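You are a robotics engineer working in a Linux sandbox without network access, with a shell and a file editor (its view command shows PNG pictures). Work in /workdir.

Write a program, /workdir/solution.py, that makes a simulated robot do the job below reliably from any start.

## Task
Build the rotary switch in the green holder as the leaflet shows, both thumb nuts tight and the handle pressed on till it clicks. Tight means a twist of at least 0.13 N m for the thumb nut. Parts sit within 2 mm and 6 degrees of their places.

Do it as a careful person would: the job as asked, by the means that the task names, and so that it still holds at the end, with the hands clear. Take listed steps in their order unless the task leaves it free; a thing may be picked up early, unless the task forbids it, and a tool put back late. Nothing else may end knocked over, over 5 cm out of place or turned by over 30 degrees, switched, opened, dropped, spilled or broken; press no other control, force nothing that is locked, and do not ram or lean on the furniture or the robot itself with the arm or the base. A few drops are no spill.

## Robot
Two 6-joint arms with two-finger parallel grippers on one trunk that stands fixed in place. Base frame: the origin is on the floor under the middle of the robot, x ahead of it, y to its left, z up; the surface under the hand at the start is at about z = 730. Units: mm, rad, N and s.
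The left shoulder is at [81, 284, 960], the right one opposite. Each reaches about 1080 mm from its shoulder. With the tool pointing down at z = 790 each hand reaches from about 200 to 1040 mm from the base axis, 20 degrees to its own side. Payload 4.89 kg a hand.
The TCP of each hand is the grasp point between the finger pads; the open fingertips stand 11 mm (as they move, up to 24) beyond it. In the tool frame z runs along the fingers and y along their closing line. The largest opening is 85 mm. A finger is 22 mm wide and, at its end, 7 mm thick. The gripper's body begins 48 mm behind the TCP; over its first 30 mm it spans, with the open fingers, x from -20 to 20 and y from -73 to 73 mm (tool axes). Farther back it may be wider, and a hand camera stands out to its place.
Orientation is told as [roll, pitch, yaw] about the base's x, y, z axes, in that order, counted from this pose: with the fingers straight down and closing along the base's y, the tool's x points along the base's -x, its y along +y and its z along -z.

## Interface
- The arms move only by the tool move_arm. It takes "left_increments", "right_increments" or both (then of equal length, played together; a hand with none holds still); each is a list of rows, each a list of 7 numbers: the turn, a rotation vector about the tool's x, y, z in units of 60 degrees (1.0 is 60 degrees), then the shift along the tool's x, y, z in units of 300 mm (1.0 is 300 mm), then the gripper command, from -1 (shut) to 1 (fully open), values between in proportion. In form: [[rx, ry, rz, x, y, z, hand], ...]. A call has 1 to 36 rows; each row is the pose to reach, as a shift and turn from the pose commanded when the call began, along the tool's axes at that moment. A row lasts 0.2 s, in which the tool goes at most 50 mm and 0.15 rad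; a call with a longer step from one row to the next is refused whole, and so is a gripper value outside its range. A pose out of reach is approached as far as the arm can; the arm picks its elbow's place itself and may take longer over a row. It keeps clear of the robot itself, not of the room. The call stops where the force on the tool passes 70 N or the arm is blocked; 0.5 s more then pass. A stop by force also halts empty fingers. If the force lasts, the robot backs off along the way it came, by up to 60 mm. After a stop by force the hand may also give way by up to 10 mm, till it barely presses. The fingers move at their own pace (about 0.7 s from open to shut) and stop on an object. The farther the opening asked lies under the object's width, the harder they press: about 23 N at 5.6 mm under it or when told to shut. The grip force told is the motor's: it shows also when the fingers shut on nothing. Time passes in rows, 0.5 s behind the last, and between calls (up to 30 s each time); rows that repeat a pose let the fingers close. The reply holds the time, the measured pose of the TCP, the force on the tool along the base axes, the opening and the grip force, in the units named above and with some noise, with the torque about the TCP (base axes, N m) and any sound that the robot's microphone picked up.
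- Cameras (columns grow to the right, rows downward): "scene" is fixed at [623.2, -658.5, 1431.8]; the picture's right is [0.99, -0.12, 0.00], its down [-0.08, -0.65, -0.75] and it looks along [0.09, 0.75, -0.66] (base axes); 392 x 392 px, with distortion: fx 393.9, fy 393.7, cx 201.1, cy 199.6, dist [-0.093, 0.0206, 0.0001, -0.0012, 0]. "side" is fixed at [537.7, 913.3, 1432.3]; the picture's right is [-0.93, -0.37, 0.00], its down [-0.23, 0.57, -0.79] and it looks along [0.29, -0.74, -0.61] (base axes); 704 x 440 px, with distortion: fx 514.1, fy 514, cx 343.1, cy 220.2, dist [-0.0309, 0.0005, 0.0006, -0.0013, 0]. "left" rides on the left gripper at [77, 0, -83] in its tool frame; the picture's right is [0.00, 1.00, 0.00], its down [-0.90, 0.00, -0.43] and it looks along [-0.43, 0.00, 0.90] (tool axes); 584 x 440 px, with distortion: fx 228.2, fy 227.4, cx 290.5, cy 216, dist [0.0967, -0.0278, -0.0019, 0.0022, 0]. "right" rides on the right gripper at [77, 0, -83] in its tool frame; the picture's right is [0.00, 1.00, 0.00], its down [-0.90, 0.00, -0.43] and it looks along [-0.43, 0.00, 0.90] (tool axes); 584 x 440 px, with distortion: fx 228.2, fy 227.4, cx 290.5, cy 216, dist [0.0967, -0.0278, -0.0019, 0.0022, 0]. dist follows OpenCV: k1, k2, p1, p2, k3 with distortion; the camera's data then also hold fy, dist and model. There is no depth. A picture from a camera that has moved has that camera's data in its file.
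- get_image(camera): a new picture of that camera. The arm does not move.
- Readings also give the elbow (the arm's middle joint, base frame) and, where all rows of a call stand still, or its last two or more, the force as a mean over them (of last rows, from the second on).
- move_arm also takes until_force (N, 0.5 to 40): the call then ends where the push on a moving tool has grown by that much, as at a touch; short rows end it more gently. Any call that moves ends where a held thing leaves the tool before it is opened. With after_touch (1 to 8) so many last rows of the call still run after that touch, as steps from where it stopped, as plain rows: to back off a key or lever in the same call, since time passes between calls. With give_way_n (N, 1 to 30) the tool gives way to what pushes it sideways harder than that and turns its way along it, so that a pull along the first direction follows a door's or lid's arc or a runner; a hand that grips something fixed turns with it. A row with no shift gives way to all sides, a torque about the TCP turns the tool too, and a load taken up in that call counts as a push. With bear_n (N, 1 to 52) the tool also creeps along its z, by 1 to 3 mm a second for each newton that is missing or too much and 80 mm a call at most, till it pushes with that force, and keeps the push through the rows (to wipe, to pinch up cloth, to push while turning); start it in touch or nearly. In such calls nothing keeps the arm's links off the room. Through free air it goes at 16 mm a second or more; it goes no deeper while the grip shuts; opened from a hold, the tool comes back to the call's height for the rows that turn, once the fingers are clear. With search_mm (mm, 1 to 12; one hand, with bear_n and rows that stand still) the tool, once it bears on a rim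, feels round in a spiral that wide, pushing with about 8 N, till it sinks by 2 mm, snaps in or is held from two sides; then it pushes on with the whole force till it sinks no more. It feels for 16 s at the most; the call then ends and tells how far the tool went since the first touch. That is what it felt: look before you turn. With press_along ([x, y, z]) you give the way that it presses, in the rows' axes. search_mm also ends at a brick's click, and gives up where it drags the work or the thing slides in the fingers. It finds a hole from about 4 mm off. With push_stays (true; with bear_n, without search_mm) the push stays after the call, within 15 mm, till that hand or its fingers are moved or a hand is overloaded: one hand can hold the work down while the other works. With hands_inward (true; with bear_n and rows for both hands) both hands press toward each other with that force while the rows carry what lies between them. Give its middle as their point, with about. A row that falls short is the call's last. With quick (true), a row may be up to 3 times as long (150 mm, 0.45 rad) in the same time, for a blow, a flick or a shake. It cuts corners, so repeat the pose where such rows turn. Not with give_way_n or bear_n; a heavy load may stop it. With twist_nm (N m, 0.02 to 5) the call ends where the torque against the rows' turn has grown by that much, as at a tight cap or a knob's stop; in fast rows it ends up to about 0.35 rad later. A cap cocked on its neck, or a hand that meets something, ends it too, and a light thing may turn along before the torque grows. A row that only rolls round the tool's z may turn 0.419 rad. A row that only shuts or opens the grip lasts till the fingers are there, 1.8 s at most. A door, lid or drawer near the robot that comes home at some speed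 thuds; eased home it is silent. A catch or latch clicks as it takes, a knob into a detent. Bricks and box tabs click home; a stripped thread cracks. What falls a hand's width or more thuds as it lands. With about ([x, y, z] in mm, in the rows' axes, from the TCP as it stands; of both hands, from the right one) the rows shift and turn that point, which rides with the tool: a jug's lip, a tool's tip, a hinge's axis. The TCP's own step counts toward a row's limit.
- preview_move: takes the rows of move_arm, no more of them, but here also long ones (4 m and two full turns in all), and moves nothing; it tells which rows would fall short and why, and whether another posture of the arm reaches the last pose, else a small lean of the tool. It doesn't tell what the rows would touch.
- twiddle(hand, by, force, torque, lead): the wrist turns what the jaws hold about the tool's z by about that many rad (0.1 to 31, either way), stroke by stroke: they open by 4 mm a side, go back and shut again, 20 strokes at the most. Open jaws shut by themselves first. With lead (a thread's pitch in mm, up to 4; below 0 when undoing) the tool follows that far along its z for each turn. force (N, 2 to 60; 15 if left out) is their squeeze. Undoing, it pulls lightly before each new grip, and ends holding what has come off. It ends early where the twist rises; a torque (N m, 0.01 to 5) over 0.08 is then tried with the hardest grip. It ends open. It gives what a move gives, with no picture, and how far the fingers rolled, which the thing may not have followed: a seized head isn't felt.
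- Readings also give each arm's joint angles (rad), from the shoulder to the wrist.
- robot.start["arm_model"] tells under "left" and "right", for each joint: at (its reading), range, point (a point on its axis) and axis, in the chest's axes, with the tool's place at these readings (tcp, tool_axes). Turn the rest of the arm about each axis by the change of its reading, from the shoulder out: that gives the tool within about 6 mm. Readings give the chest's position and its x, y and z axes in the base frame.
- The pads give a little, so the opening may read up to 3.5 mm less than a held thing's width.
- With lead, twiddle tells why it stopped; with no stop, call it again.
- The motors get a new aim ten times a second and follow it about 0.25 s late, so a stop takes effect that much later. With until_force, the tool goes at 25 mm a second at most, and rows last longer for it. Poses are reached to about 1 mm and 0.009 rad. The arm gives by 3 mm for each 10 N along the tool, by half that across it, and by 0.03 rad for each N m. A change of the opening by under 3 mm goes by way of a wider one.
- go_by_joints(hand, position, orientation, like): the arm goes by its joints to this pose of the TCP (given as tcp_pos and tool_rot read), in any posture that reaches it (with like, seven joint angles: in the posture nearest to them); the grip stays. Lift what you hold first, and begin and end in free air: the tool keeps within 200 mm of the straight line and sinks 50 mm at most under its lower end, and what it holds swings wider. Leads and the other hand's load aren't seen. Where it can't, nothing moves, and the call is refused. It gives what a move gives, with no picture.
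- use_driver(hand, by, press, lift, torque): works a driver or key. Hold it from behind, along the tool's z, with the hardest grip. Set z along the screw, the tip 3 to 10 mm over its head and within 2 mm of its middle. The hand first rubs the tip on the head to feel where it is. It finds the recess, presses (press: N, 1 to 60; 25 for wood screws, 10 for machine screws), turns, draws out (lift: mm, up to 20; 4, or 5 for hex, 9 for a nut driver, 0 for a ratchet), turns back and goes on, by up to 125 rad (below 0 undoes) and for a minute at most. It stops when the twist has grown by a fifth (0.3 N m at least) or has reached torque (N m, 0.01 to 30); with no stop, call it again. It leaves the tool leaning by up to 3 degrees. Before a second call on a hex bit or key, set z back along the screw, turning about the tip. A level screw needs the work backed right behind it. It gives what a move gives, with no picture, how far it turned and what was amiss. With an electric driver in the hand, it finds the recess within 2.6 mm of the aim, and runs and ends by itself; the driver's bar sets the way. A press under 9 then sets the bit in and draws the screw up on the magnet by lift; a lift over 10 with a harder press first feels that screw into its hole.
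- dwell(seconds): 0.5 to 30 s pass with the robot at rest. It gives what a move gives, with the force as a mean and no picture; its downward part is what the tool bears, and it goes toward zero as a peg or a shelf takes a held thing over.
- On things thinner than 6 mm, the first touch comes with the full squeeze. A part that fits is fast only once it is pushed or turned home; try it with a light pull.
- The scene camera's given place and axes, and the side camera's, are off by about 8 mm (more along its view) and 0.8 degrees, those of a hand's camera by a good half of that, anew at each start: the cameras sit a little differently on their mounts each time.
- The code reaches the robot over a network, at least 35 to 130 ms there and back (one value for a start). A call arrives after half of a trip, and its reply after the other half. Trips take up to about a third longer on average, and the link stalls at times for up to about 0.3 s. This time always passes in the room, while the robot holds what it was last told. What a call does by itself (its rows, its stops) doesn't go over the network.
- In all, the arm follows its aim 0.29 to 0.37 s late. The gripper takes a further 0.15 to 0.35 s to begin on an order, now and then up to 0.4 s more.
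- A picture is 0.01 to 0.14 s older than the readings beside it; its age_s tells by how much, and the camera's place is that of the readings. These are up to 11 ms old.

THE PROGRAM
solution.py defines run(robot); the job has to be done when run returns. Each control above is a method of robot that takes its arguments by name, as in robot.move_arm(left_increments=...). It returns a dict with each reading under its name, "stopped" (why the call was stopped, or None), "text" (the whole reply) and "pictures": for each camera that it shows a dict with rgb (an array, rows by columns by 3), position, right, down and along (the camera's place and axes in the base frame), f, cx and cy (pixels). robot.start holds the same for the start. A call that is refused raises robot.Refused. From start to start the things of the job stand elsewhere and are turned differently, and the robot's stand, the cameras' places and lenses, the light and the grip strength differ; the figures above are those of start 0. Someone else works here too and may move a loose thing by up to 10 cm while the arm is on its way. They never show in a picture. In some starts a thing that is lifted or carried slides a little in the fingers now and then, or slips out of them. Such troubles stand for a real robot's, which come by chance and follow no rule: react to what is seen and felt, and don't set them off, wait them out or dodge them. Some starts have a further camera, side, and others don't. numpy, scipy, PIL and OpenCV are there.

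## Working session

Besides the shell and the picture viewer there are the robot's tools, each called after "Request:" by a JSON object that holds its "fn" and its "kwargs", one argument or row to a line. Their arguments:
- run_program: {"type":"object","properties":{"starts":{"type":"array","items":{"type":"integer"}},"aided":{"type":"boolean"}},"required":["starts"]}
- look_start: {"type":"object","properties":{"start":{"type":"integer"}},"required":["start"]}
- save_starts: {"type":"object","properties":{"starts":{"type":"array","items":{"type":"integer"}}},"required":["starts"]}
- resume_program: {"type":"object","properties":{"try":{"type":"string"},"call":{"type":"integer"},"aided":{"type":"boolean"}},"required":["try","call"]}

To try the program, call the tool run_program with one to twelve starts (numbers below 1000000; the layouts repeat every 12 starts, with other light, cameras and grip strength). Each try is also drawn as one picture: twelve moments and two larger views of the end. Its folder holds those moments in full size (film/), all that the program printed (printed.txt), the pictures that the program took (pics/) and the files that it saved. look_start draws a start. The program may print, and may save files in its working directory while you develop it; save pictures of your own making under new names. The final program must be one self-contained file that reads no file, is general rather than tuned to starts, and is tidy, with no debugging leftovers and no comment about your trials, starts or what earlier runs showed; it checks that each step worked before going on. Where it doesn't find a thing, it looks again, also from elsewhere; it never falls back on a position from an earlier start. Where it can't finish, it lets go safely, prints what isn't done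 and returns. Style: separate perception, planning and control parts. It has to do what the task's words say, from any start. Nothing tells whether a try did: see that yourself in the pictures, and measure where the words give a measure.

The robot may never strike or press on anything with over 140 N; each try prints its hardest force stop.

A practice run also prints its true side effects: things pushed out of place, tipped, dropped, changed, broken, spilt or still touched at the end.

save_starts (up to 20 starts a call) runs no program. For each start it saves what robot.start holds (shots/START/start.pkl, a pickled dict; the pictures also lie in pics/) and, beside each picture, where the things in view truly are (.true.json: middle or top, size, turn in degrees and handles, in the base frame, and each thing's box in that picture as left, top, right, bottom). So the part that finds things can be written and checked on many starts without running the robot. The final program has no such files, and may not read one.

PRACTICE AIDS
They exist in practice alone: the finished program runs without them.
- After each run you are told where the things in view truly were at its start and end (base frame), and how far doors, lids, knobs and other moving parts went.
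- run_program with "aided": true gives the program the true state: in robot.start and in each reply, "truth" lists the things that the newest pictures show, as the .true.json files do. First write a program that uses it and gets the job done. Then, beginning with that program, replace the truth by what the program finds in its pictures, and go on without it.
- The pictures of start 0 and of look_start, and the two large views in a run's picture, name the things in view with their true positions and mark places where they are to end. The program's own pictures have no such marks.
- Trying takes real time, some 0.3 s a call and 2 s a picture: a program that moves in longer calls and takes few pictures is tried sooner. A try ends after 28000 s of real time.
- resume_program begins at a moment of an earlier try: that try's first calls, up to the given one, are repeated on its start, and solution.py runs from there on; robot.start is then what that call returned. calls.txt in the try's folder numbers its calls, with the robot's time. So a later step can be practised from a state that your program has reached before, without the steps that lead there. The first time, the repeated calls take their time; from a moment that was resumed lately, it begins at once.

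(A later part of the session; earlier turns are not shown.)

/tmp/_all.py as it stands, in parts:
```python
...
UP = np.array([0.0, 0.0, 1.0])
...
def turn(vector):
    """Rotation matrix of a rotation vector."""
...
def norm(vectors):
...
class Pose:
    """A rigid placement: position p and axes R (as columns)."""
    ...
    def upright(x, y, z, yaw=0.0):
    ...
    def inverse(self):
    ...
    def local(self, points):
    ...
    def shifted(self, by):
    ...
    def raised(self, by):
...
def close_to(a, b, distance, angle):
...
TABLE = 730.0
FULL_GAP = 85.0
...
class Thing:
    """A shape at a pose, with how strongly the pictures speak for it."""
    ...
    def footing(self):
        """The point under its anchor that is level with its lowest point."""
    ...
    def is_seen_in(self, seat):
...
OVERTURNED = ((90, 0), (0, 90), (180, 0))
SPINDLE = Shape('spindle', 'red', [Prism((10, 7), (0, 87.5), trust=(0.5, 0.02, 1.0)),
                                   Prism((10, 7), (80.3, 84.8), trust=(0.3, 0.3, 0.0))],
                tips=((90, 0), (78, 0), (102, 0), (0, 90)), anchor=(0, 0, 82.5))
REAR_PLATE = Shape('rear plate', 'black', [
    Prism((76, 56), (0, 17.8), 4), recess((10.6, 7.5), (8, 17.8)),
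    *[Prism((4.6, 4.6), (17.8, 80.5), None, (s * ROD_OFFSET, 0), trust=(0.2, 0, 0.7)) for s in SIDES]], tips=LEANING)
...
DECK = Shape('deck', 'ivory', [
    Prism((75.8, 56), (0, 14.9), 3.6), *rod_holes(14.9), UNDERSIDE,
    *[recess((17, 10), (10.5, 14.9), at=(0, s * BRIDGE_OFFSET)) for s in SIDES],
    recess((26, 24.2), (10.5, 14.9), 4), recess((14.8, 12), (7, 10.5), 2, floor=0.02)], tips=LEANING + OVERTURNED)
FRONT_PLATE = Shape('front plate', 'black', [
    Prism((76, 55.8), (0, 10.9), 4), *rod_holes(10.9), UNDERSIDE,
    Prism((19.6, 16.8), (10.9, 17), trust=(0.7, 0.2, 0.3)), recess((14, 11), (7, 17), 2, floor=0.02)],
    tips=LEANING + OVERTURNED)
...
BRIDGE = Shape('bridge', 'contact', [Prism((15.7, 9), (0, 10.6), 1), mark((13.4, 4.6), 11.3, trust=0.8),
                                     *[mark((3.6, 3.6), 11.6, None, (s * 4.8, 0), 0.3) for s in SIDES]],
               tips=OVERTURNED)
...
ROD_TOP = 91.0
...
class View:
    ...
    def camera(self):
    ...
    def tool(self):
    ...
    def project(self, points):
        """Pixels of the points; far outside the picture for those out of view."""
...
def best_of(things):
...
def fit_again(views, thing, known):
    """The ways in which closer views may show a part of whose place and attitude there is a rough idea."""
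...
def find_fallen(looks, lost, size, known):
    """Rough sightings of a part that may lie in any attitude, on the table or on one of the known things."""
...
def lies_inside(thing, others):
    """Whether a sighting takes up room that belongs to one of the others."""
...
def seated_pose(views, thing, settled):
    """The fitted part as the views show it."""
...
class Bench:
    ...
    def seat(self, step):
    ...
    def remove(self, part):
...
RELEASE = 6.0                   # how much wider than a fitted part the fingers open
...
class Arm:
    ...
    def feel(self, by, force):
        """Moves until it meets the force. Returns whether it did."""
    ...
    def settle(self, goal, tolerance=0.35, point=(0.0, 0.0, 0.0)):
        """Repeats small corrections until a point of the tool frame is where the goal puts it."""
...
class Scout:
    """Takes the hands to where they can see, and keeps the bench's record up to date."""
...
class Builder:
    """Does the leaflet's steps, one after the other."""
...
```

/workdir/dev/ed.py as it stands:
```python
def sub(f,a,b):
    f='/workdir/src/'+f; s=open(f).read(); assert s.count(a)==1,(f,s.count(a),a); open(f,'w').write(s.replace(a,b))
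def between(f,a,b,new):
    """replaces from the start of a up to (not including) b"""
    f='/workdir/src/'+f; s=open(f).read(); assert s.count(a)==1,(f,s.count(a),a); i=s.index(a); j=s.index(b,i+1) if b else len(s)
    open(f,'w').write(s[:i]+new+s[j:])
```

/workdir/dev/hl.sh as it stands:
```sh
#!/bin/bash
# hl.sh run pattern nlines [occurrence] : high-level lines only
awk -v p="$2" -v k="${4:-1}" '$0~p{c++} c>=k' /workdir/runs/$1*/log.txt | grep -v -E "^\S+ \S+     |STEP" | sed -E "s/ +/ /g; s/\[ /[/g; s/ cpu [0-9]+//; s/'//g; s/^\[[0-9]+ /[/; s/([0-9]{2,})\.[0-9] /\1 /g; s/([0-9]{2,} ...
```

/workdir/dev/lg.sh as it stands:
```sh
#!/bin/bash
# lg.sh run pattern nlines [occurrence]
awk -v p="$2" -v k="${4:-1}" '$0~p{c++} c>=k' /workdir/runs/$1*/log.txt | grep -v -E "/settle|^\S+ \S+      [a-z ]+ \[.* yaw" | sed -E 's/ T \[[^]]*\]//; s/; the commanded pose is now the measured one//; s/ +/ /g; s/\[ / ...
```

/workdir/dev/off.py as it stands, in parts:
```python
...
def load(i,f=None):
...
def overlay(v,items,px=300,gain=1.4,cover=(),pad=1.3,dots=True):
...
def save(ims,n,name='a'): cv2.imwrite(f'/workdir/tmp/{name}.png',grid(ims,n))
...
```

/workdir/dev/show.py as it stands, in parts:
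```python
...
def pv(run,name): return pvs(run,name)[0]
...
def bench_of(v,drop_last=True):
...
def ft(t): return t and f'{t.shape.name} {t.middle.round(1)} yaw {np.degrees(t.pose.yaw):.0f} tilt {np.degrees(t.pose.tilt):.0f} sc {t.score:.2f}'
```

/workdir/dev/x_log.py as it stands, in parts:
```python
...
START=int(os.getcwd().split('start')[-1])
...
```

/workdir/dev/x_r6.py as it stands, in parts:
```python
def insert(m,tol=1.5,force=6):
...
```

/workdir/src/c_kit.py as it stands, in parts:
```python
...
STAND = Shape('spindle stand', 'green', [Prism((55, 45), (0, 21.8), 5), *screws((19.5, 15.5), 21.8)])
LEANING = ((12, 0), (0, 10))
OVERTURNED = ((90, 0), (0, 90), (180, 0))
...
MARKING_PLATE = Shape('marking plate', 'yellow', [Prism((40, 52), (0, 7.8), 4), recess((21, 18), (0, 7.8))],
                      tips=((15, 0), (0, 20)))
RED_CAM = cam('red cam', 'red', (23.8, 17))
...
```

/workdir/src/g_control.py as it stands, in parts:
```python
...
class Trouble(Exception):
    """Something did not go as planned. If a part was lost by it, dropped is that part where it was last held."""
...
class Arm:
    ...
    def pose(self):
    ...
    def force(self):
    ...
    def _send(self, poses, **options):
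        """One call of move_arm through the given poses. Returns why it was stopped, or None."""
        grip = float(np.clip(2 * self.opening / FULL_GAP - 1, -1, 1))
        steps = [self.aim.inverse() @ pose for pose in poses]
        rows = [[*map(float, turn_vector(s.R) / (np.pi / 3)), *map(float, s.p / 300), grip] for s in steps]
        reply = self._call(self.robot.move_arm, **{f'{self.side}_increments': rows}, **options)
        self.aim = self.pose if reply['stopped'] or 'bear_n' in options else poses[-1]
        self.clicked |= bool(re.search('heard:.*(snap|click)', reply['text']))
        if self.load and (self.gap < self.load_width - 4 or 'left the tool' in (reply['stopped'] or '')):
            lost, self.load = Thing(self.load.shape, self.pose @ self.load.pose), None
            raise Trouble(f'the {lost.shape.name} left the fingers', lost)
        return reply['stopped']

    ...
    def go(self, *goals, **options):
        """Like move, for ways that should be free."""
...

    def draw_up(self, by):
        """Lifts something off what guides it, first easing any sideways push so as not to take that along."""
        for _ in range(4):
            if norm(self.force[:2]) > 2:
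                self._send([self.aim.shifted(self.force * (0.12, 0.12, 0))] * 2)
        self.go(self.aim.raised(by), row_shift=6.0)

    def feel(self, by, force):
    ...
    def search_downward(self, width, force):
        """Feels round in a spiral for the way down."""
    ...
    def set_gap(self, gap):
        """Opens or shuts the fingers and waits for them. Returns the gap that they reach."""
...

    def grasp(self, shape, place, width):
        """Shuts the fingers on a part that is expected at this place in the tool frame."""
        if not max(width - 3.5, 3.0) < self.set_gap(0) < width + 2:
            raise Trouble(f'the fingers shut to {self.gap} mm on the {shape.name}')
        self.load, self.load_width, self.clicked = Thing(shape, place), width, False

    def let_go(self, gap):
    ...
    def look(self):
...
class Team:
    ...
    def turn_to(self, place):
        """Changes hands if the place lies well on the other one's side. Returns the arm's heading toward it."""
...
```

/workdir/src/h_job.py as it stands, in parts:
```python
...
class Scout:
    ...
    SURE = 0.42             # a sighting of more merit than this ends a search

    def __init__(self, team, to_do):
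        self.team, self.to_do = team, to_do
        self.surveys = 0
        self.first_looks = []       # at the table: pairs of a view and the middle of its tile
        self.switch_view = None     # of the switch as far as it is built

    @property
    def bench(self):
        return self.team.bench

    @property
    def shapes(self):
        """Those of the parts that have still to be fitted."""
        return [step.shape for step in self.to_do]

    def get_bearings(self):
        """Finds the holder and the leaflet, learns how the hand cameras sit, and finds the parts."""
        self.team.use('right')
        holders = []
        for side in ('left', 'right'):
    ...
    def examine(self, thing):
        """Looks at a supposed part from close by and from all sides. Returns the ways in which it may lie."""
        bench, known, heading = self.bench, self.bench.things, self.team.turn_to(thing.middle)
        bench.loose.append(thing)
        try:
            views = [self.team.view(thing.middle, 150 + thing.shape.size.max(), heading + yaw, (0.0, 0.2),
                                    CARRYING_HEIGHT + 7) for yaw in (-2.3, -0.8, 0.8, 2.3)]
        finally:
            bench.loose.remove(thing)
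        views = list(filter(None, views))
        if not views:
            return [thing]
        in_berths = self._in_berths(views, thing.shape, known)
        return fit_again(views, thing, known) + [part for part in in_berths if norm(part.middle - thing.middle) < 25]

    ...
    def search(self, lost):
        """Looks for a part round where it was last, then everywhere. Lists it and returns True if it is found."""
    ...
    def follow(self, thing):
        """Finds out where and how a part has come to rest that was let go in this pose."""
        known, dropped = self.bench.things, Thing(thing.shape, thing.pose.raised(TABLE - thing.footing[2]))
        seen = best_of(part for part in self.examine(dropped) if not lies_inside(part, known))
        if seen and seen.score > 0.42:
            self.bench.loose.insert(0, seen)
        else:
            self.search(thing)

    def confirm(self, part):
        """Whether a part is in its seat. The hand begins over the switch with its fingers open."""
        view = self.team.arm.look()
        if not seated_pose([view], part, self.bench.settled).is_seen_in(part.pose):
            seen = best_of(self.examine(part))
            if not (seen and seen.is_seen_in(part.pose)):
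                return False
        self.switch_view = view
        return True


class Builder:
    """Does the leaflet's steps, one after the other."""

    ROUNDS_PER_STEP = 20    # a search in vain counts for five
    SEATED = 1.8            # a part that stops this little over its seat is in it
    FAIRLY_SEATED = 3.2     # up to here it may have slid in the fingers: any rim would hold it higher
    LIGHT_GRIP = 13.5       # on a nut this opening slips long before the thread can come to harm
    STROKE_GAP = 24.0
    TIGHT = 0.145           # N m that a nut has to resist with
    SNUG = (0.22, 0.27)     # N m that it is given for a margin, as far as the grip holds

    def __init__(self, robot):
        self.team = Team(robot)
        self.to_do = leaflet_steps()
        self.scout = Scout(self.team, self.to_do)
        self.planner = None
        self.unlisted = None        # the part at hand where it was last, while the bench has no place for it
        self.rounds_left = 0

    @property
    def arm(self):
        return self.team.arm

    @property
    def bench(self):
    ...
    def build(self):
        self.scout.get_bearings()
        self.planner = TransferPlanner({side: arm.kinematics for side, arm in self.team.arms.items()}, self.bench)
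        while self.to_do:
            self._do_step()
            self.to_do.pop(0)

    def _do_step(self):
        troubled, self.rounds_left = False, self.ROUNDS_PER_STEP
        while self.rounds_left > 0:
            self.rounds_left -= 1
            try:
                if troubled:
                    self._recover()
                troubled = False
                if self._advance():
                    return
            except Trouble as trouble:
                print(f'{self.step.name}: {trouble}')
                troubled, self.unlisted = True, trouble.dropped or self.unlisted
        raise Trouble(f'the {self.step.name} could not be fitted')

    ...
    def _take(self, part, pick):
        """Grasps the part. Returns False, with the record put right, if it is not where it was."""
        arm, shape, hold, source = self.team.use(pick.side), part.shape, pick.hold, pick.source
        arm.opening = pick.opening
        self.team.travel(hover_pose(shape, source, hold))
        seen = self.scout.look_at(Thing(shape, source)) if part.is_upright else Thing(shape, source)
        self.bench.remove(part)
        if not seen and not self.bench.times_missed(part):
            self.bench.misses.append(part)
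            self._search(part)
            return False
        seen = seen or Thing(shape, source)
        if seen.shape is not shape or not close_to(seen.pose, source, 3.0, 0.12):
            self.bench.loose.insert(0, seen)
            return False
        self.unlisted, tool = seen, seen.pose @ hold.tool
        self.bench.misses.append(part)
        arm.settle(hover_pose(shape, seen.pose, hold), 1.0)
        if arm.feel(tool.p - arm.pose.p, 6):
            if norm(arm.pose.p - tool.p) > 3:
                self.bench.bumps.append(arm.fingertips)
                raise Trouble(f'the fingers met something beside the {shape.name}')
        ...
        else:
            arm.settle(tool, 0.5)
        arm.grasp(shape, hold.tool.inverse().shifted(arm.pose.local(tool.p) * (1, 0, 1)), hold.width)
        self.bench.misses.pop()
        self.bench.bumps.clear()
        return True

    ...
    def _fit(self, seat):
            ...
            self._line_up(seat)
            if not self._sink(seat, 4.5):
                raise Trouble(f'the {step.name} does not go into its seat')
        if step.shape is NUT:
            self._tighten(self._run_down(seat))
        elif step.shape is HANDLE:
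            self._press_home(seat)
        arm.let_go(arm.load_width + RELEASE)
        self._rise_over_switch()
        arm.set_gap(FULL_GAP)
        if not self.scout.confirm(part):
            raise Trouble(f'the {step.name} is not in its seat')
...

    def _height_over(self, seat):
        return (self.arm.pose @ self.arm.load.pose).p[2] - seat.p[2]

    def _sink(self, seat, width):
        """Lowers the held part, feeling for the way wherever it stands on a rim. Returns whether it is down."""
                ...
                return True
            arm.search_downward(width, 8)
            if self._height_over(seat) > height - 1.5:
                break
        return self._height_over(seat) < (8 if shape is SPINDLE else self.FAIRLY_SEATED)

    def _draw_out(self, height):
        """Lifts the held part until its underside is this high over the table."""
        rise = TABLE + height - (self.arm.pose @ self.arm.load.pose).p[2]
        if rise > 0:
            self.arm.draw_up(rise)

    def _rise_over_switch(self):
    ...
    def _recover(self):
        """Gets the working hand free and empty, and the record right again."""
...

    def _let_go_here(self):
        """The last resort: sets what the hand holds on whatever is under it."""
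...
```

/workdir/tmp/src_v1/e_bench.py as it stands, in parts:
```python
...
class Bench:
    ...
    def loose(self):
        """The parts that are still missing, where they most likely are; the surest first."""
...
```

```bash
cd /workdir/dev; python show.py 026_start8012/082 026_start8012/092 026_start8012/102 026_start8012/112; grep -A22 "STOCK leaflet" ../runs/026_start8012/log.txt | sed -E "s/ +/ /g; s/\[ /[/g; s/^\[[0-9 ]+\]//; s/tilt 0 //" | tr '\n' ';'; echo;  ./lg.sh 026_start8009 "STEP rear plate" 28 | tail -20 | cut -c1-250;  ./hl.sh 026_start8009 "STEP rear plate" 14
```

```text
 STOCK leaflet [184.5 30. 4.5] 0.55 stand [955.1 -130.3 730. ] yaw 90 19; spindle [955.1 -130.3 777.7] yaw 90 sc 1.00; yellow cam [758.2 -296.7 735.4] yaw 44 sc 0.75; deck [946.3 231. 737.5] yaw 150 sc 0.74; marking plate [719.9 -5.2 733.9] yaw 71 sc 0.73; blue cam [754.6 -242.2 735.4] yaw 38 sc 0.72; red cam [739.6 -90.8 735.4] yaw -92 sc 0.71; deck [795.7 330.6 737.5] yaw 141 sc 0.70; deck [619.5 312.9 737.5] yaw 110 sc 0.69; bridge [977.2 -235.7 735.3] yaw -39 sc 0.69; bridge [929.6 -286.1 735.3] yaw 30 sc 0.68; front plate [965.1 -18.9 738.5] yaw 11 sc 0.67; bridge [851.1 -159.4 735.3] yaw 39 sc 0.66; thumb nut [837.5 -117.5 736. ] yaw 3 sc 0.64; bridge [855.3 255.7 735.3] yaw -85 sc 0.64; rear plate [700.2 105.9 770.2] yaw 49 sc 0.62; thumb nut [871.2 -288.2 736. ] yaw -0 sc 0.61; bridge [929.5 -355.3 735.3] yaw -80 sc 0.60; bridge [677.4 -118.7 735.3] yaw 65 sc 0.59; handle [810.5 -301.1 742.5] yaw -30 sc 0.59; STEP rear plate cpu 57; TAKE front plate [965.1 -18.9 738.5] yaw 11 sc 0.67 right w 55.8 open 78 lean [0.47 0.09] cost 7.2 cpu 58; r _take/travel 17 p [941.3 -21.8 797.2] F [0.6 0.3 -0.3] T [0. 0.02 0.01] gap 78.5 0.1 ;--; STOCK leaflet [184.5 30. 4.5] 0.55 stand [955.1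 -130.3 730. ] yaw 90 19; spindle [955.1 -130.3 777.7] yaw 90 sc 1.00; marking plate [719.8 -5.2 733.9] yaw 71 sc 0.76; deck [946.4 230.9 737.5] yaw 149 sc 0.76; yellow cam [758. -296.6 735.4] yaw 43 sc 0.75; red cam [739.4 -90.6 735.4] yaw 88 sc 0.73; bridge [977.3 -235.8 735.3] yaw -38 sc 0.72; deck [795.4 330.7 737.5] yaw 141 sc 0.72; blue cam [754.3 -242.2 735.4] yaw 37 sc 0.71; bridge [929.4 -286.3 735.3] yaw 29 sc 0.70; deck [619.5 312.9 737.4] yaw 110 sc 0.68; bridge [851. -159.3 735.3] yaw 40 sc 0.67; bridge [855.5 256. 735.3] yaw 95 sc 0.67; thumb nut [871.1 -287.8 736. ] yaw -1 sc 0.65; rear plate [700.2 106. 770.2] yaw 49 sc 0.64; handle [810.3 -301.1 742.5] yaw -30 sc 0.64; thumb nut [837.5 -117.4 736. ] yaw 0 sc 0.63; bridge [677.4 -119. 735.3] yaw 65 sc 0.57; bridge [929.4 -355.1 735.3] yaw -80 sc 0.56; front plate [742.2 423.5 738.5] yaw -0 sc 0.21; STEP rear plate cpu 176; TAKE rear plate [700.2 106. 770.2] yaw 49 sc 0.64 right w 56.0 open 78 lean [-0. 0.] cost 0.1 cpu 176; r _take/travel 24 p [703.4 107.2 855.3] F [-0.5 0.1 0.4] T [0.02 -0.03 0.03] gap 78.1 0.0 ;
[67 216] r _bring/travel 29 p [740.4 6. 786.8] F [0.6 0. -2. ] gap 56.1 40.9 
[69 218] r _line_up/feel 3 {'until_force': 6} p [740. 5.8 779.5] F [-0.7 -0.8 -0.6] gap 56.1 40.9 
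[71 220] over [0.01 -0.41 10. ]
[72 222] r _sink/feel 3 {'until_force': 6} p [740.2 4.6 776.4] F [0.3 0.6 -1.3] gap 56.1 40.4 stopped in row 1 (right hand): force
[72 222] over [0.31 -0.11 6.6 ]
[73 239] r _sink/search_downward 3 {'bear_n': 8, 'search_mm': 3} p [740.3 5.3 769.1] F [7.2 -8.5 8.4] gap 56.1 40.2 the right tool went since the first touch: [-0.2, 0.7, -0.7]
[73 239] over [0.26 0.44 -0.7 ]
[73 239] over [0.26 0.44 -0.7 ]
[74 240] r _sink/feel 3 {'until_force': 6} p [740.3 5.3 769.1] F [5.8 -9.7 11. ] gap 56.1 41.0 
[74 240] over [0.32 0.38 -0.7 ]
[75 242] r let_go/set_gap 1 p [738. 9. 766.7] F [2. -1. 9.1] gap 60.9 2.7 
[76 243] r _rise_over_switch/shift 10 p [737.8 9. 773.4] F [-0.4 0.7 0.3] gap 64.7 0.0 stopped in row 3 (right hand): the held thing left the tool
[76 243] TROUBLE the right hand did not get through (stopped in row 3 (right hand): the held thing left the tool)
[76 243] RECOVER
[77 245] r let_go/set_gap 1 p [737.8 9. 773.4] F [0.1 0.1 -0.4] gap 70.9 0.0 
[78 247] r _rise_over_switch/shift 10 p [736.6 8.5 872.4] F [0. -1.1 -0.5] gap 70.9 0.0 
[78 247] SEARCH rear plate [739.8 4.6 780.2] yaw 90 tilt 0 sc 1.00
[79 253] r view_again/travel 23 p [761.2 -111.8 884.8] F [0.3 1.3 0. ] gap 84.7 0.0 
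[80 253] LOOK 028_rearplate_view_again
[81 258] r view_again/travel 17 p [919.8 -121.7 892.1] F [0.2 -0.2 0. ] gap 84.7 0.0 
[162] TAKE rear plate [635 -31 770] yaw 134 tilt 0 sc 0.66 right w 56 open 78 lean [-0 0.] cost 0.4
[198] SEEN (rear plate, [0.35 0.24 0 ] [-0 0 -0.08], 0.62)
[243] TROUBLE the right hand did not get through (stopped in row 3 (right hand): the held thing left the tool; the commanded pose is now the measured one)
[243] RECOVER
[247] SEARCH rear plate [739 4.6 780] yaw 90 tilt 0 sc 1.00
[278] FALLEN 1 [rear plate [739 4.6 780] yaw -90 tilt 0 sc 0.65]
[306] EXAMINE rear plate [739 4.6 780] yaw 90 tilt 0 sc 0.65 -> rear plate [739 4.5 780] yaw -90 tilt 0 sc 0.62
[306] FOUND rear plate [739 4.5 780] yaw 90 tilt 0 sc 0.62 merit 0.63
[306] TAKE rear plate [739 4.5 780] yaw 90 tilt 0 sc 0.62 right w 56 open 62 lean [-0 -0.] cost 0.0
[352] PLACED rear plate [-0.07 0.33 0.21] [0.05 0.12 0.04] 0.62
[352] TAKE spindle [854 -130 777] yaw 90 tilt 0 sc 1.00 right w 10 open 32 lean [-0 0.] cost 0.0
[358] SEEN (spindle, [-0.23 0.24 0 ] [-0 -0 0.2], 1.0)
[381] PLACED spindle [0.48 -1 -0.52] [-0.94 -0.05 0.51] 0.54
[381] TAKE deck [804 186 737] yaw 67 tilt 0 sc 0.73 left w 56 open 78 lean [0 0.] cost 1.0
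```

View /workdir/tmp/a.png

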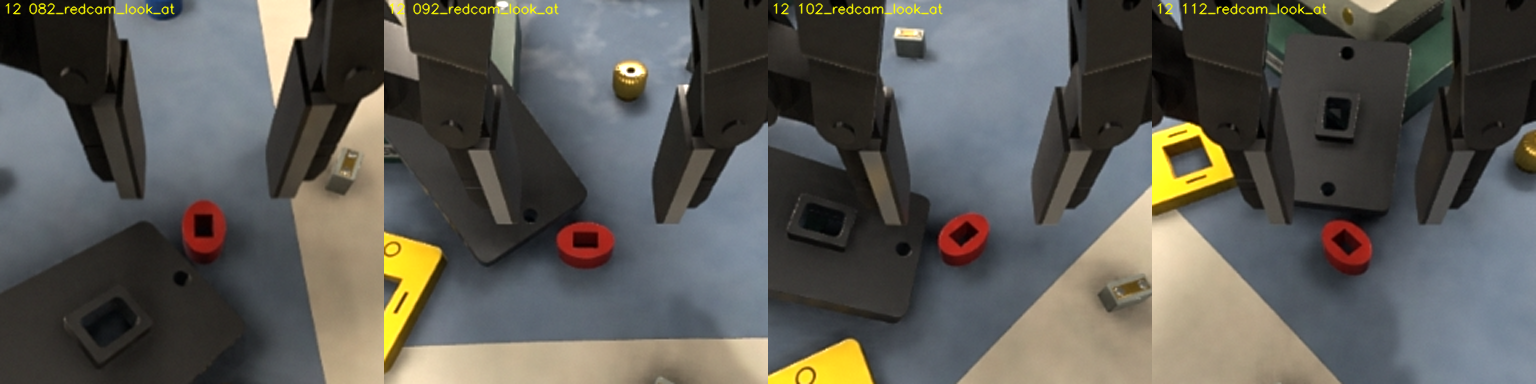

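```bash
cd /workdir/dev; ./hl.sh 026_start8012 "STEP rear plate" 24; echo ...; ./hl.sh 026_start8012 "STEP front plate" 30; ./lg.sh 026_start8012 "STEP rear plate" 16 | cut -c1-220
```

```text
[174] TAKE front plate [965 -18 738] yaw 11 tilt 0 sc 0.67 right w 55 open 78 lean [0.47 0.09] cost 7.2
[208] SEEN (front plate, [0.18 0.06 0 ] [-0 0 0.08], 0.6)
[220] PUT [610 -55 730 ] yaw 90 tilt 0 True
[220] TROUBLE the front plate left the fingers
[224] RECOVER
[228] SEARCH front plate [706 -47 772] yaw 69 tilt 5 sc 1.00
[258] FALLEN 3 [front plate [779 -45 744] yaw -129 tilt 12 sc 0.32, front plate [717 -64 744] yaw 90 tilt 12 sc 0.21, front plate [696 -59 745 ] yaw 72 tilt 10 sc 0.12]
[290] EXAMINE front plate [779 -45 744] yaw -129 tilt 12 sc 0.32 -> front plate [779 -46 744] yaw -131 tilt 12 sc 0.27
[290] FOUND None merit 0.00
[364] FALLEN 17 [front plate [779 -45 744] yaw -128 tilt 12 sc 0.33, front plate [1001 361 757] yaw -180 tilt 90 sc 0.26, front plate [993 -373 738] yaw -0 tilt 0 sc 0.23]
[417] EXAMINE front plate [779 -45 744] yaw -128 tilt 12 sc 0.33 -> front plate [778 -44 747] yaw -126 tilt 12 sc 0.29
[417] FOUND None merit 0.00
[571] STOCK leaflet [184 30 4.5] 0.55 stand [955 -130 730 ] yaw 90 tilt 0 19
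[571] TAKE rear plate [700 106 770] yaw 49 tilt 0 sc 0.64 right w 56 open 78 lean [-0 0.] cost 0.1
[607] SEEN (rear plate, [0.16 0.03 -0 ] [-0 0 0.11], 0.65)
[636] PLACED rear plate [-0.33 0.35 -0.04] [-0.07 0.21 -0.3 ] 0.52
[636] TAKE spindle [955 -130 777] yaw 90 tilt 0 sc 1.00 right w 10 open 32 lean [0.2 0 ] cost 4.2
[642] SEEN (spindle, [-0.08 0.11 0 ] [0 -0 -0.21], 1.0)
[665] PLACED spindle [0.44 -0.51 -0.38] [-0.51 0.11 0.65] 0.4
[665] TAKE deck [946 230 737] yaw 149 tilt 0 sc 0.76 left w 56 open 78 lean [0.09 -0.05] cost 2.3
[685] SEEN (deck, [-0.26 -0.1 -0 ] [0 0 -0.08], 0.74)
[722] PLACED deck [-0.9 0.9 0.38] [-0.31 0.02 -0.1 ] 0.72
[722] TAKE red cam [739 -90 735] yaw 88 tilt 0 sc 0.73 left w 17 open 39 lean [-0 0.] cost 0.2
[728] SEEN (red cam, [-0.48 0.14 -0 ] [0 0 -0.3], 0.72)
...
[1591] TAKE front plate [742 423 738] yaw -0 tilt 0 sc 0.21 left w 56 open 78 lean [-0 -0.] cost 0.7
[1608] SEEN None
[1608] SEARCH front plate [742 423 738] yaw -0 tilt 0 sc 0.21
[1658] FALLEN 12 [front plate [775 -48 750] yaw -145 tilt 20 sc 0.52, front plate [1001 362 757] yaw -180 tilt 90 sc 0.30, front plate [733 447 738] yaw -0 tilt 0 sc 0.21]
[1698] EXAMINE front plate [775 -48 750] yaw -145 tilt 20 sc 0.52 -> front plate [775 -48 750] yaw -145 tilt 20 sc 0.56
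[1698] FOUND front plate [775 -48 750] yaw -145 tilt 20 sc 0.56 merit 0.43
[1698] TAKE front plate [775 -48 750] yaw -145 tilt 20 sc 0.56 left w 55 open 78 lean [0.28 0.19] cost 0.7
[1722] PUT [630 -75 730 ] yaw 90 tilt 0 False
[1759] EXAMINE front plate [630 -75 738] yaw 90 tilt 0 sc 1.00 -> front plate [631 -74 738] yaw 90 tilt 0 sc 0.63
[1759] TAKE front plate [631 -74 738] yaw 90 tilt 0 sc 0.63 left w 56 open 78 lean [-0 0.] cost 0.2
[1772] SEEN (front plate, [-0.15 -0.02 -0 ] [0 0 -0.04], 0.57)
[1803] PLACED front plate [-0.9 0.65 -0.61] [-0.25 0.09 0.07] 0.55
[1803] TAKE thumb nut [871 -287 736 ] yaw -1 tilt 0 sc 0.65 right w 17 open 39 lean [-0 0.] cost 0.7
[1822] SEEN (thumb nut, [0.04 0.15 -0 ] [0 0 -0.07], 0.64)
[1949] TWIDDLE 0.145 False [839 -26 842] roll -0.609 gap 26 fingers rolled: 1.501 | strokes: 2 []
[1959] TWIDDLE 0.145 False [839 -26 842] roll -0.609 gap 25 fingers rolled: 1.501 | strokes: 2 []
[1970] TWIDDLE 0.145 False [840 -25 842 ] roll -0.609 gap 26 fingers rolled: 1.501 | strokes: 2 []
[1986] TWIDDLE 0.145 True [840 -27 842] roll -1.878 gap 26 fingers rolled: 0.0 | strokes: 2 | stopped: the twist at the wrist rose to the torque asked for []
[2000] TWIDDLE 0.22 True [840 -26 842] roll -1.74 gap 26 fingers rolled: 0.297 | strokes: 2 | stopped: the twist at the wrist rose to the torque asked for []
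[2018] TWIDDLE 0.27 True [840 -26 842] roll -1.534 gap 27 fingers rolled: 0.89 | strokes: 2 | stopped: the twist at the wrist rose to the torque asked for []
[2032] TWIDDLE 0.145 True [840 -26 842] roll -2.087 gap 27 fingers rolled: 0.017 | strokes: 2 | stopped: the twist at the wrist rose to the torque asked for []
[2040] PLACED thumb nut [0.37 0.37 0.44] [1.36 -1.47 -0.01] 0.61
[2040] TAKE thumb nut [837 -117 736 ] yaw 0 tilt 0 sc 0.63 right w 17 open 39 lean [-0 -0.] cost 0.0
[2048] SEEN (thumb nut, [0.16 0.32 0 ] [0 0 -0.35], 0.62)
[2057] PUT [650 -75 730 ] yaw 90 tilt 0 True
[2068] TAKE thumb nut [650 -75 736 ] yaw 90 tilt 0 sc 1.00 left w 17 open 39 lean [0 0.] cost 0.7
[2087] SEEN (thumb nut, [0.33 0.06 -0 ] [-0 0 1.7], 0.57)
[2232] TWIDDLE 0.145 False [840 36 842] roll -1.922 gap 25 fingers rolled: 1.501 | strokes: 2 []
[2243] TWIDDLE 0.145 False [840 35 841] roll -1.922 gap 25 fingers rolled: 1.501 | strokes: 2 []
[2253] TWIDDLE 0.145 False [840 35 840] roll -1.913 gap 25 fingers rolled: 1.501 | strokes: 2 []
[59 174] STEP rear plate cpu 57
[59 174] TAKE front plate [965.1 -18.9 738.5] yaw 11 tilt 0 sc 0.67 right w 55.8 open 78 lean [0.47 0.09] cost 7.2 cpu 58
[60 208] r _take/travel 17 p [941.3 -21.8 797.2] F [0.6 0.3 -0.3] gap 78.5 0.1 
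[61 208] LOOK 027_rearplate_look_at
[61 208] SEEN ('front plate', '[0.18 0.06 0. ] [-0. 0. 0.08]', 0.6)
[64 214] r _take/feel 4 {'until_force': 6} p [960.2 -18.5 754.6] F [0. 0. -0.2] gap 78.5 0.1 
[67 219] r grasp/set_gap 1 p [960.1 -19.8 754.7] F [0.4 0. -0.4] gap 56.0 34.7 
[68 220] r _advance/shift 3 p [960.5 -21.3 768.6] F [-0.1 -0.1 0. ] gap 56.0 34.7 
[68 220] PUT [610.3 -55.3 730. ] yaw 90 tilt 0 True
[68 220] TROUBLE the front plate left the fingers
[69 224] r _put_down/travel 26 p [705.7 -51. 789.2] F [-0.2 -0.1 -1.6] gap 0.3 27.4 stopped in row 18 (right hand): the held thing left the tool
[69 224] RECOVER
[70 226] r let_go/set_gap 1 p [708.1 -50. 790.3] F [-0.1 0. -0.2] gap 6.0 0.0 
[71 228] r _recover/shift 5 p [703.6 -61.3 816.4] F [-0.5 -0.8 1.5] gap 6.0 0.1 
[71 228] SEARCH front plate [706.8 -47.3 772.9] yaw 69 tilt 5 sc 1.00
[72 233] r view_again/travel 21 p [673.4 -108.3 886. ] F [1.2 0.1 -1. ] gap 84.8 0.0 
```

```bash
cd /workdir/dev; cp -r ../src ../tmp/src_026; cat > t_ed.py <<'E'
from ed import *
sub('g_control.py','''    def draw_up(self, by):
        """Lifts something off what guides it, first easing any sideways push so as not to take that along."""
        for _ in range(4):
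            if norm(self.force[:2]) > 2:
                self._send([self.aim.shifted(self.force * (0.12, 0.12, 0))] * 2)
        self.go(self.aim.raised(by), row_shift=6.0)
''','''    def ease(self):
        """Yields to any sideways push."""
        for _ in range(4):
            if norm(self.force[:2]) > 2:
                self._send([self.aim.shifted(self.force * (0.12, 0.12, 0))] * 2)

    def draw_up(self, by):
        """Lifts something off what guides it without taking that along."""
        self.ease()
        self.go(self.aim.raised(by), row_shift=6.0)
''')
sub('g_control.py','''    def grasp(self, shape, place, width):
        """Shuts the fingers on a part that is expected at this place in the tool frame."""
        if not max(width - 3.5, 3.0) < self.set_gap(0) < width + 2:''','''    def grasp(self, shape, place, width, excess):
        """Shuts the fingers on a part that is expected at this place in the tool frame.

        If they stop more than the excess over its width, it has jammed askew between them.
        """
        if not max(width - 3.5, 3.0) < self.set_gap(0) < width + excess:''')
sub('h_job.py','''        arm.grasp(shape, hold.tool.inverse().shifted(arm.pose.local(tool.p) * (1, 0, 1)), hold.width)
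''','''        arm.grasp(shape, hold.tool.inverse().shifted(arm.pose.local(tool.p) * (1, 0, 1)), hold.width,
                  0.9 if shape is BRIDGE and part.is_upright else 2.0)
''')
sub('h_job.py','''        bench, known, heading = self.bench, self.bench.things, self.team.turn_to(thing.middle)
''','''        bench, heading = self.bench, self.team.turn_to(thing.middle)
        known = [other for other in bench.things if other is not thing]
''')
sub('h_job.py','''        known, dropped = self.bench.things, Thing(thing.shape, thing.pose.raised(TABLE - thing.footing[2]))
        seen = best_of(part for part in self.examine(dropped) if not lies_inside(part, known))
        if seen and seen.score > 0.42:
            self.bench.loose.insert(0, seen)
        else:
            self.search(thing)

    def confirm(self, part):
        """Whether a part is in its seat. The hand begins over the switch with its fingers open."""
        view = self.team.arm.look()
        if not seated_pose([view], part, self.bench.settled).is_seen_in(part.pose):
''','''        known, dropped = self.bench.things, Thing(thing.shape, thing.pose.raised(TABLE - thing.footing[2]))
        self.list_or_search(best_of(part for part in self.examine(dropped) if not lies_inside(part, known)), thing)

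    def list_or_search(self, seen, lost):
        if seen and seen.score > self.SURE:
            self.bench.loose.insert(0, seen)
        else:
            self.search(lost)

    def confirm(self, part, doubtful):
        """Whether a part is in its seat. The hand begins over the switch with its fingers open.

        Where there is doubt one view will not do: from one side, a part on its seat's rim looks much like a seated one.
        """
        view = self.team.arm.look()
        if doubtful or not seated_pose([view], part, self.bench.settled).is_seen_in(part.pose):
''')
sub('h_job.py','''    FAIRLY_SEATED = 3.2     # up to here it may have slid in the fingers: any rim would hold it higher
''','''    FAIRLY_SEATED = 3.2     # up to here it may have slid in the fingers: any rim would hold it higher
    DROPS_IN = {SPINDLE: 8.0, REAR_PLATE: 6.0}      # these are past the rim by then, and are left to sink
''')
sub('h_job.py','''        self.rounds_left = 0

''','''        self.rounds_left = 0
        self.done = []              # pairs of a step and its part
        self.held_up = False        # whether a plate has just stopped short on the parts under it
        self.reviews_left = 3

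''')
sub('h_job.py','''        while self.to_do:
            self._do_step()
            self.to_do.pop(0)
''','''        while self.to_do:
            self._do_step()
            self.done.append((self.to_do.pop(0), self.bench.fitted[-1]))
''')
sub('h_job.py','''                    self._recover()
                troubled = False
''','''                    self._recover()
                    self._review()
                troubled = False
''')
sub('h_job.py','''            if not self._sink(seat, 4.5):
                raise Trouble(f'the {step.name} does not go into its seat')
''','''            if not self._sink(seat, 4.5):
                self.held_up = self._on_the_rods()
                raise Trouble(f'the {step.name} does not go into its seat')
        doubtful = step.shape is BRIDGE and not close_to(arm.load_pose, seat, 1.5, 0.1)
''')
sub('h_job.py','''        arm.let_go(arm.load_width + RELEASE)
        self._rise_over_switch()
        arm.set_gap(FULL_GAP)
        if not self.scout.confirm(part):''','''        arm.ease()
        arm.let_go(arm.load_width + RELEASE)
        self._rise_over_switch()
        arm.set_gap(FULL_GAP)
        if not self.scout.confirm(part, doubtful):''')
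sub('h_job.py','''        return (self.arm.pose @ self.arm.load.pose).p[2] - seat.p[2]
''','''        return self.arm.load_pose.p[2] - seat.p[2]

    def _on_the_rods(self):
        """Whether the held part is threaded on the rods, so that moving it sideways would move the whole stack."""
        return self.step.shape in (DECK, FRONT_PLATE) and self.arm.load_pose.p[2] < TABLE + ROD_TOP - 3
''')
sub('h_job.py','''            arm.search_downward(width, 8)
            if self._height_over(seat) > height - 1.5:
                break
        return self._height_over(seat) < (8 if shape is SPINDLE else self.FAIRLY_SEATED)
''','''            if self._on_the_rods():
                arm.ease()
                continue
            arm.search_downward(width, 8)
            if self._height_over(seat) > height - 1.5:
                break
        return self._height_over(seat) < self.DROPS_IN.get(shape, self.FAIRLY_SEATED)
''')
sub('h_job.py','''        rise = TABLE + height - (self.arm.pose @ self.arm.load.pose).p[2]
''','''        rise = TABLE + height - self.arm.load_pose.p[2]
''')
sub('h_job.py','''    def _let_go_here(self):''','''    def _review(self):
        """If a plate was held up, looks at the cam and the bridges under it, and takes back what is not done."""
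        if not (self.held_up and self.reviews_left):
            return
        self.held_up, self.reviews_left = False, self.reviews_left - 1
        for step, part in self.done[:-4:-1]:
            if step.shape in (REAR_PLATE, SPINDLE):
                return
            seen = best_of(self.scout.examine(part))
            if not (seen and seen.is_seen_in(part.pose)):
                print(f'{step.name}: it is no longer in its seat')
                self.done.remove((step, part))
                self.bench.fitted.remove(part)
                self.to_do.insert(0, step)
                self.scout.list_or_search(seen, part)

    def _let_go_here(self):''')
sub('g_control.py','''    @property
    def hold(self):''','''    @property
    def load_pose(self):
        return self.pose @ self.load.pose

    @property
    def hold(self):''')
sub('g_control.py','Thing(self.load.shape, self.pose @ self.load.pose), None','Thing(self.load.shape, self.load_pose), None')
E
python t_ed.py; python build.py x_log; ls ../runs/026_start8012/v | sed -n 26,62p | tr '\n' ' '; cat off.py | head -40
```

```text
2501 lines
026_setup_tile_views.pkl 027_rearplate_look_at.pkl 028_rearplate_view_again.pkl 029_rearplate_view_again.pkl 030_rearplate_view_again.pkl 031_rearplate_view_again.pkl 032_rearplate_examine.pkl 033_rearplate_examine.pkl 034_rearplate_examine.pkl 035_rearplate_examine.pkl 036_rearplate_view_again.pkl 037_rearplate_view_again.pkl 038_rearplate_view_again.pkl 039_rearplate_view_again.pkl 040_rearplate_view_again.pkl 041_rearplate_view_again.pkl 042_rearplate_view_again.pkl 043_rearplate_view_again.pkl 044_rearplate_view_again.pkl 045_rearplate_view_again.pkl 046_rearplate_view_again.pkl 047_rearplate_view_again.pkl 048_rearplate_examine.pkl 049_rearplate_examine.pkl 050_rearplate_examine.pkl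 051_rearplate_examine.pkl 052_rearplate_tile_views.pkl 053_rearplate_tile_views.pkl 054_rearplate_tile_views.pkl 055_rearplate_tile_views.pkl 056_rearplate_tile_views.pkl 057_rearplate_tile_views.pkl 058_rearplate_tile_views.pkl 059_rearplate_tile_views.pkl 060_rearplate_tile_views.pkl 061_rearplate_tile_views.pkl 062_rearplate_tile_views.pkl import sys; sys.path.insert(0,'/workdir/dev')
from lib import *
from truth import truth,holder_of
from sheet import grid
import time
def load(i,f=None):
    D=pickle.load(open(f or f'/workdir/data/s{i}.pkl','rb')); M={s:CameraMount() for s in ('left','right')}; V={}
    for n,p in D.items():
        side='left' if 'left' in n else 'right' if 'right' in n else p.get('side')
        V[n]=View(p,M[side],p['gap']) if side else View(p)
        V[n].side=side; V[n].raw=p
    for s in M:
        vs=[v for n,v in V.items() if v.side==s and n.startswith('cal')]
        if vs: M[s].match_readings(vs,[Pose(v.raw['tcp'],v.raw['R']) for v in vs])
    return V,M
def calibrated(i):
    V,M=load(i); C=pickle.load(open('/workdir/data/cal.pkl','rb'))[i]
    for s in M: M[s].correction=Pose(*C[s][0])
    return V,M,Pose(*C['left'][1])
def overlay(v,items,px=300,gain=1.4,cover=(),pad=1.3,dots=True):
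    uv=np.concatenate([picture_edges(v,s,p,cover)[1] for s,p in items])
    if not len(uv): return np.zeros((px,px,3),np.uint8)
    c=(uv.min(0)+uv.max(0))/2; s=px/((uv.max(0)-uv.min(0)).max()*pad+4); A=np.array([[s,0,px/2-s*c[0]],[0,s,px/2-s*c[1]]])
    im=np.clip(cv2.warpAffine(v.rgb[:,:,::-1].copy(),A,(px,px),flags=cv2.INTER_CUBIC)*gain,0,255).astype(np.uint8)
    if dots:
      for q in uv@A[:,:2].T+A[:,2]: cv2.circle(im,(int(q[0]*16),int(q[1]*16)),12,(255,0,255),-1,cv2.LINE_AA,4)
    return np.ascontiguousarray(im[::-1,::-1])
def label(im,t): cv2.putText(im,t,(3,13),0,.45,(0,255,255),1,cv2.LINE_AA); return im
def save(ims,n,name='a'): cv2.imwrite(f'/workdir/tmp/{name}.png',grid(ims,n))
SHAPES={s.name:s for s in (REAR_PLATE,DECK,RED_CAM,YELLOW_CAM,BLUE_CAM,BRIDGE,FRONT_PLATE,MARKING_PLATE,NUT,HANDLE,SPINDLE)}
def bench(i):
    D=pickle.load(open(f'/workdir/data/bench{i}.pkl','rb')); H=Pose(*D['H'])
    B=Bench(Thing(HOLDER,H),Thing(LEAFLET,Pose(D['L'],LEAFLET_AXES))); B.stand=Thing(STAND,Pose(*D['S'])); B.specks=D['specks']
    B.loose=[Thing(SPINDLE,B.stand.pose@SPINDLE_IN_STAND)]; shapes=[s.shape for s in leaflet_steps()]
    for t in [Thing(SHAPES[n],Pose(p,R),sc) for n,p,R,sc in D['sight']]:
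        if sum(p.shape is t.shape for p in B.loose)<shapes.count(t.shape) and not any(overlap(t,o) for o in B.settled+B.loose): B.loose.append(t)
    return B
def kins(i):
    S=pickle.load(open(f'/workdir/shots/{i}/start.pkl','rb'))
    K={s:Kinematics(S["arm_model"][s],np.array(S["chest position"])) for s in ("left","right")}
```

```bash
cd /workdir/dev; cat > t_tmp.py <<'E'
from show import *
R='026_start8012'
vs=[pv(R,f'{n:03d}') for n in range(28,32)]; ex=[pv(R,f'{n:03d}') for n in range(32,36)]
B=bench_of(vs[0],False); known=B.things
lost=Thing(FRONT_PLATE,Pose.upright(706.8,-47.3,765,np.radians(69)))
H=B.holder.pose.p
tiles=[H+t for t in Scout.TILES]
looks=[(v,min(tiles,key=lambda m:norm(v.project(m[None])[0]-v.centre-(0,-0.35*228))+norm(v.camera.p-m)/2)) for v in vs]
for tips in (((12,0),(0,10)),((12,0),(25,0),(0,10),(0,20)),((15,0),(0,12),(0,24),(30,0))):
    FRONT_PLATE.attitudes=[turn(np.radians([x,y,0])) for x,y in ((0,0),*tips,*OVERTURNED)]
    t0=time.time(); r=find_fallen(looks,lost,380,known); print(tips,[ft(t) for t in r[:2]],round(time.time()-t0))
    s=fit_again(ex,r[0],known); print('   ',[ft(t) for t in s],[np.degrees(t.pose.R[2,:2]).round() for t in s])
b=best_of(s)
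save([overlay(v,[(FRONT_PLATE,b.pose)]) for v in ex],4)
E
python t_tmp.py
```

```text
((12, 0), (0, 10)) ['front plate [779.  -45.8 744.1] yaw -129 tilt 12 sc 0.32', 'front plate [717.3 -64.5 744.1] yaw 90 tilt 12 sc 0.21'] 8
    ['front plate [779.6 -46.8 744.1] yaw -131 tilt 12 sc 0.27', 'front plate [779.3 -45.4 747.6] yaw -129 tilt 10 sc 0.26'] [array([-0., 12.]), array([-7.,  8.])]
((12, 0), (25, 0), (0, 10), (0, 20)) ['front plate [777.5 -45.  751.7] yaw -126 tilt 17 sc 0.52', 'front plate [717.3 -64.5 744.1] yaw 90 tilt 12 sc 0.21'] 9
    ['front plate [777.3 -45.2 751.8] yaw -126 tilt 17 sc 0.48', 'front plate [777.3 -45.2 751.8] yaw -126 tilt 17 sc 0.55'] [array([-14.,   8.]), array([-14.,   8.])]
((15, 0), (0, 12), (0, 24), (30, 0)) ['front plate [777.6 -45.  751.7] yaw -126 tilt 17 sc 0.51', 'front plate [715.8 -64.5 745.4] yaw 90 tilt 15 sc 0.18'] 10
    ['front plate [777.3 -45.2 751.8] yaw -126 tilt 17 sc 0.48', 'front plate [777.3 -45.2 751.8] yaw -126 tilt 17 sc 0.55'] [array([-14.,   8.]), array([-14.,   8.])]
```

View /workdir/tmp/a.png

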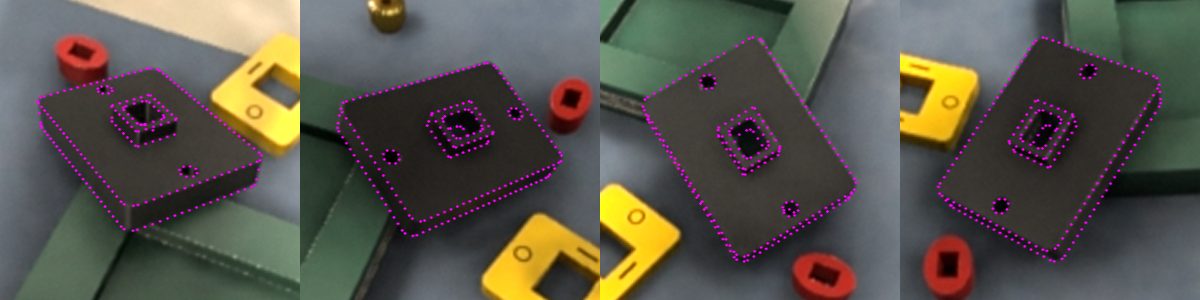

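```bash
cd /workdir/dev; cat > t_ed.py <<'E'
from ed import *
sub('c_kit.py','LEANING = ((12, 0), (0, 10))','LEANING = ((12, 0), (25, 0), (0, 10), (0, 20))')
sub('c_kit.py','tips=((15, 0), (0, 20)))','tips=((15, 0), (30, 0), (0, 20), (0, 36)))')
E
python t_ed.py
cat > x_mis.py <<'E'
# dev: set bridge 2 on the rim once; even starts also skip its confirm
_ls=leaflet_steps
def leaflet_steps(): return _ls()
MIS={'n':0}
_fit0=Builder._fit
def _fit1(s,seat):
    if s.step.name=='bridge 2' and not MIS['n']:
        MIS['n']=1; out=s.bench.holder.pose.R[:,1]; arm=s.arm
        arm.settle(arm.pose.shifted(out*(5.5 if START%4<2 else 2.0)+s.bench.holder.pose.R[:,0]*(0 if START%4<2 else 3)))
        sk=Builder._sink; cf=Scout.confirm
        Builder._sink=lambda s,seat,w:(s.arm.feel(UP*-9,6),True)[1]
        if START%2==0: Scout.confirm=lambda s,p,d:(setattr(s,'switch_view',s.team.arm.look()),True)[1]
        try: return _fit0(s,seat)
        finally: Builder._sink=sk; Scout.confirm=cf
    return _fit0(s,seat)
Builder._fit=_fit1
_ds=Builder._do_step
def _ds1(s):
    if s.step.name=='yellow cam': raise RuntimeError('test ends')
    return _ds(s)
Builder._do_step=_ds1
E
python build.py x_log x_mis
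```

```text
2524 lines
```

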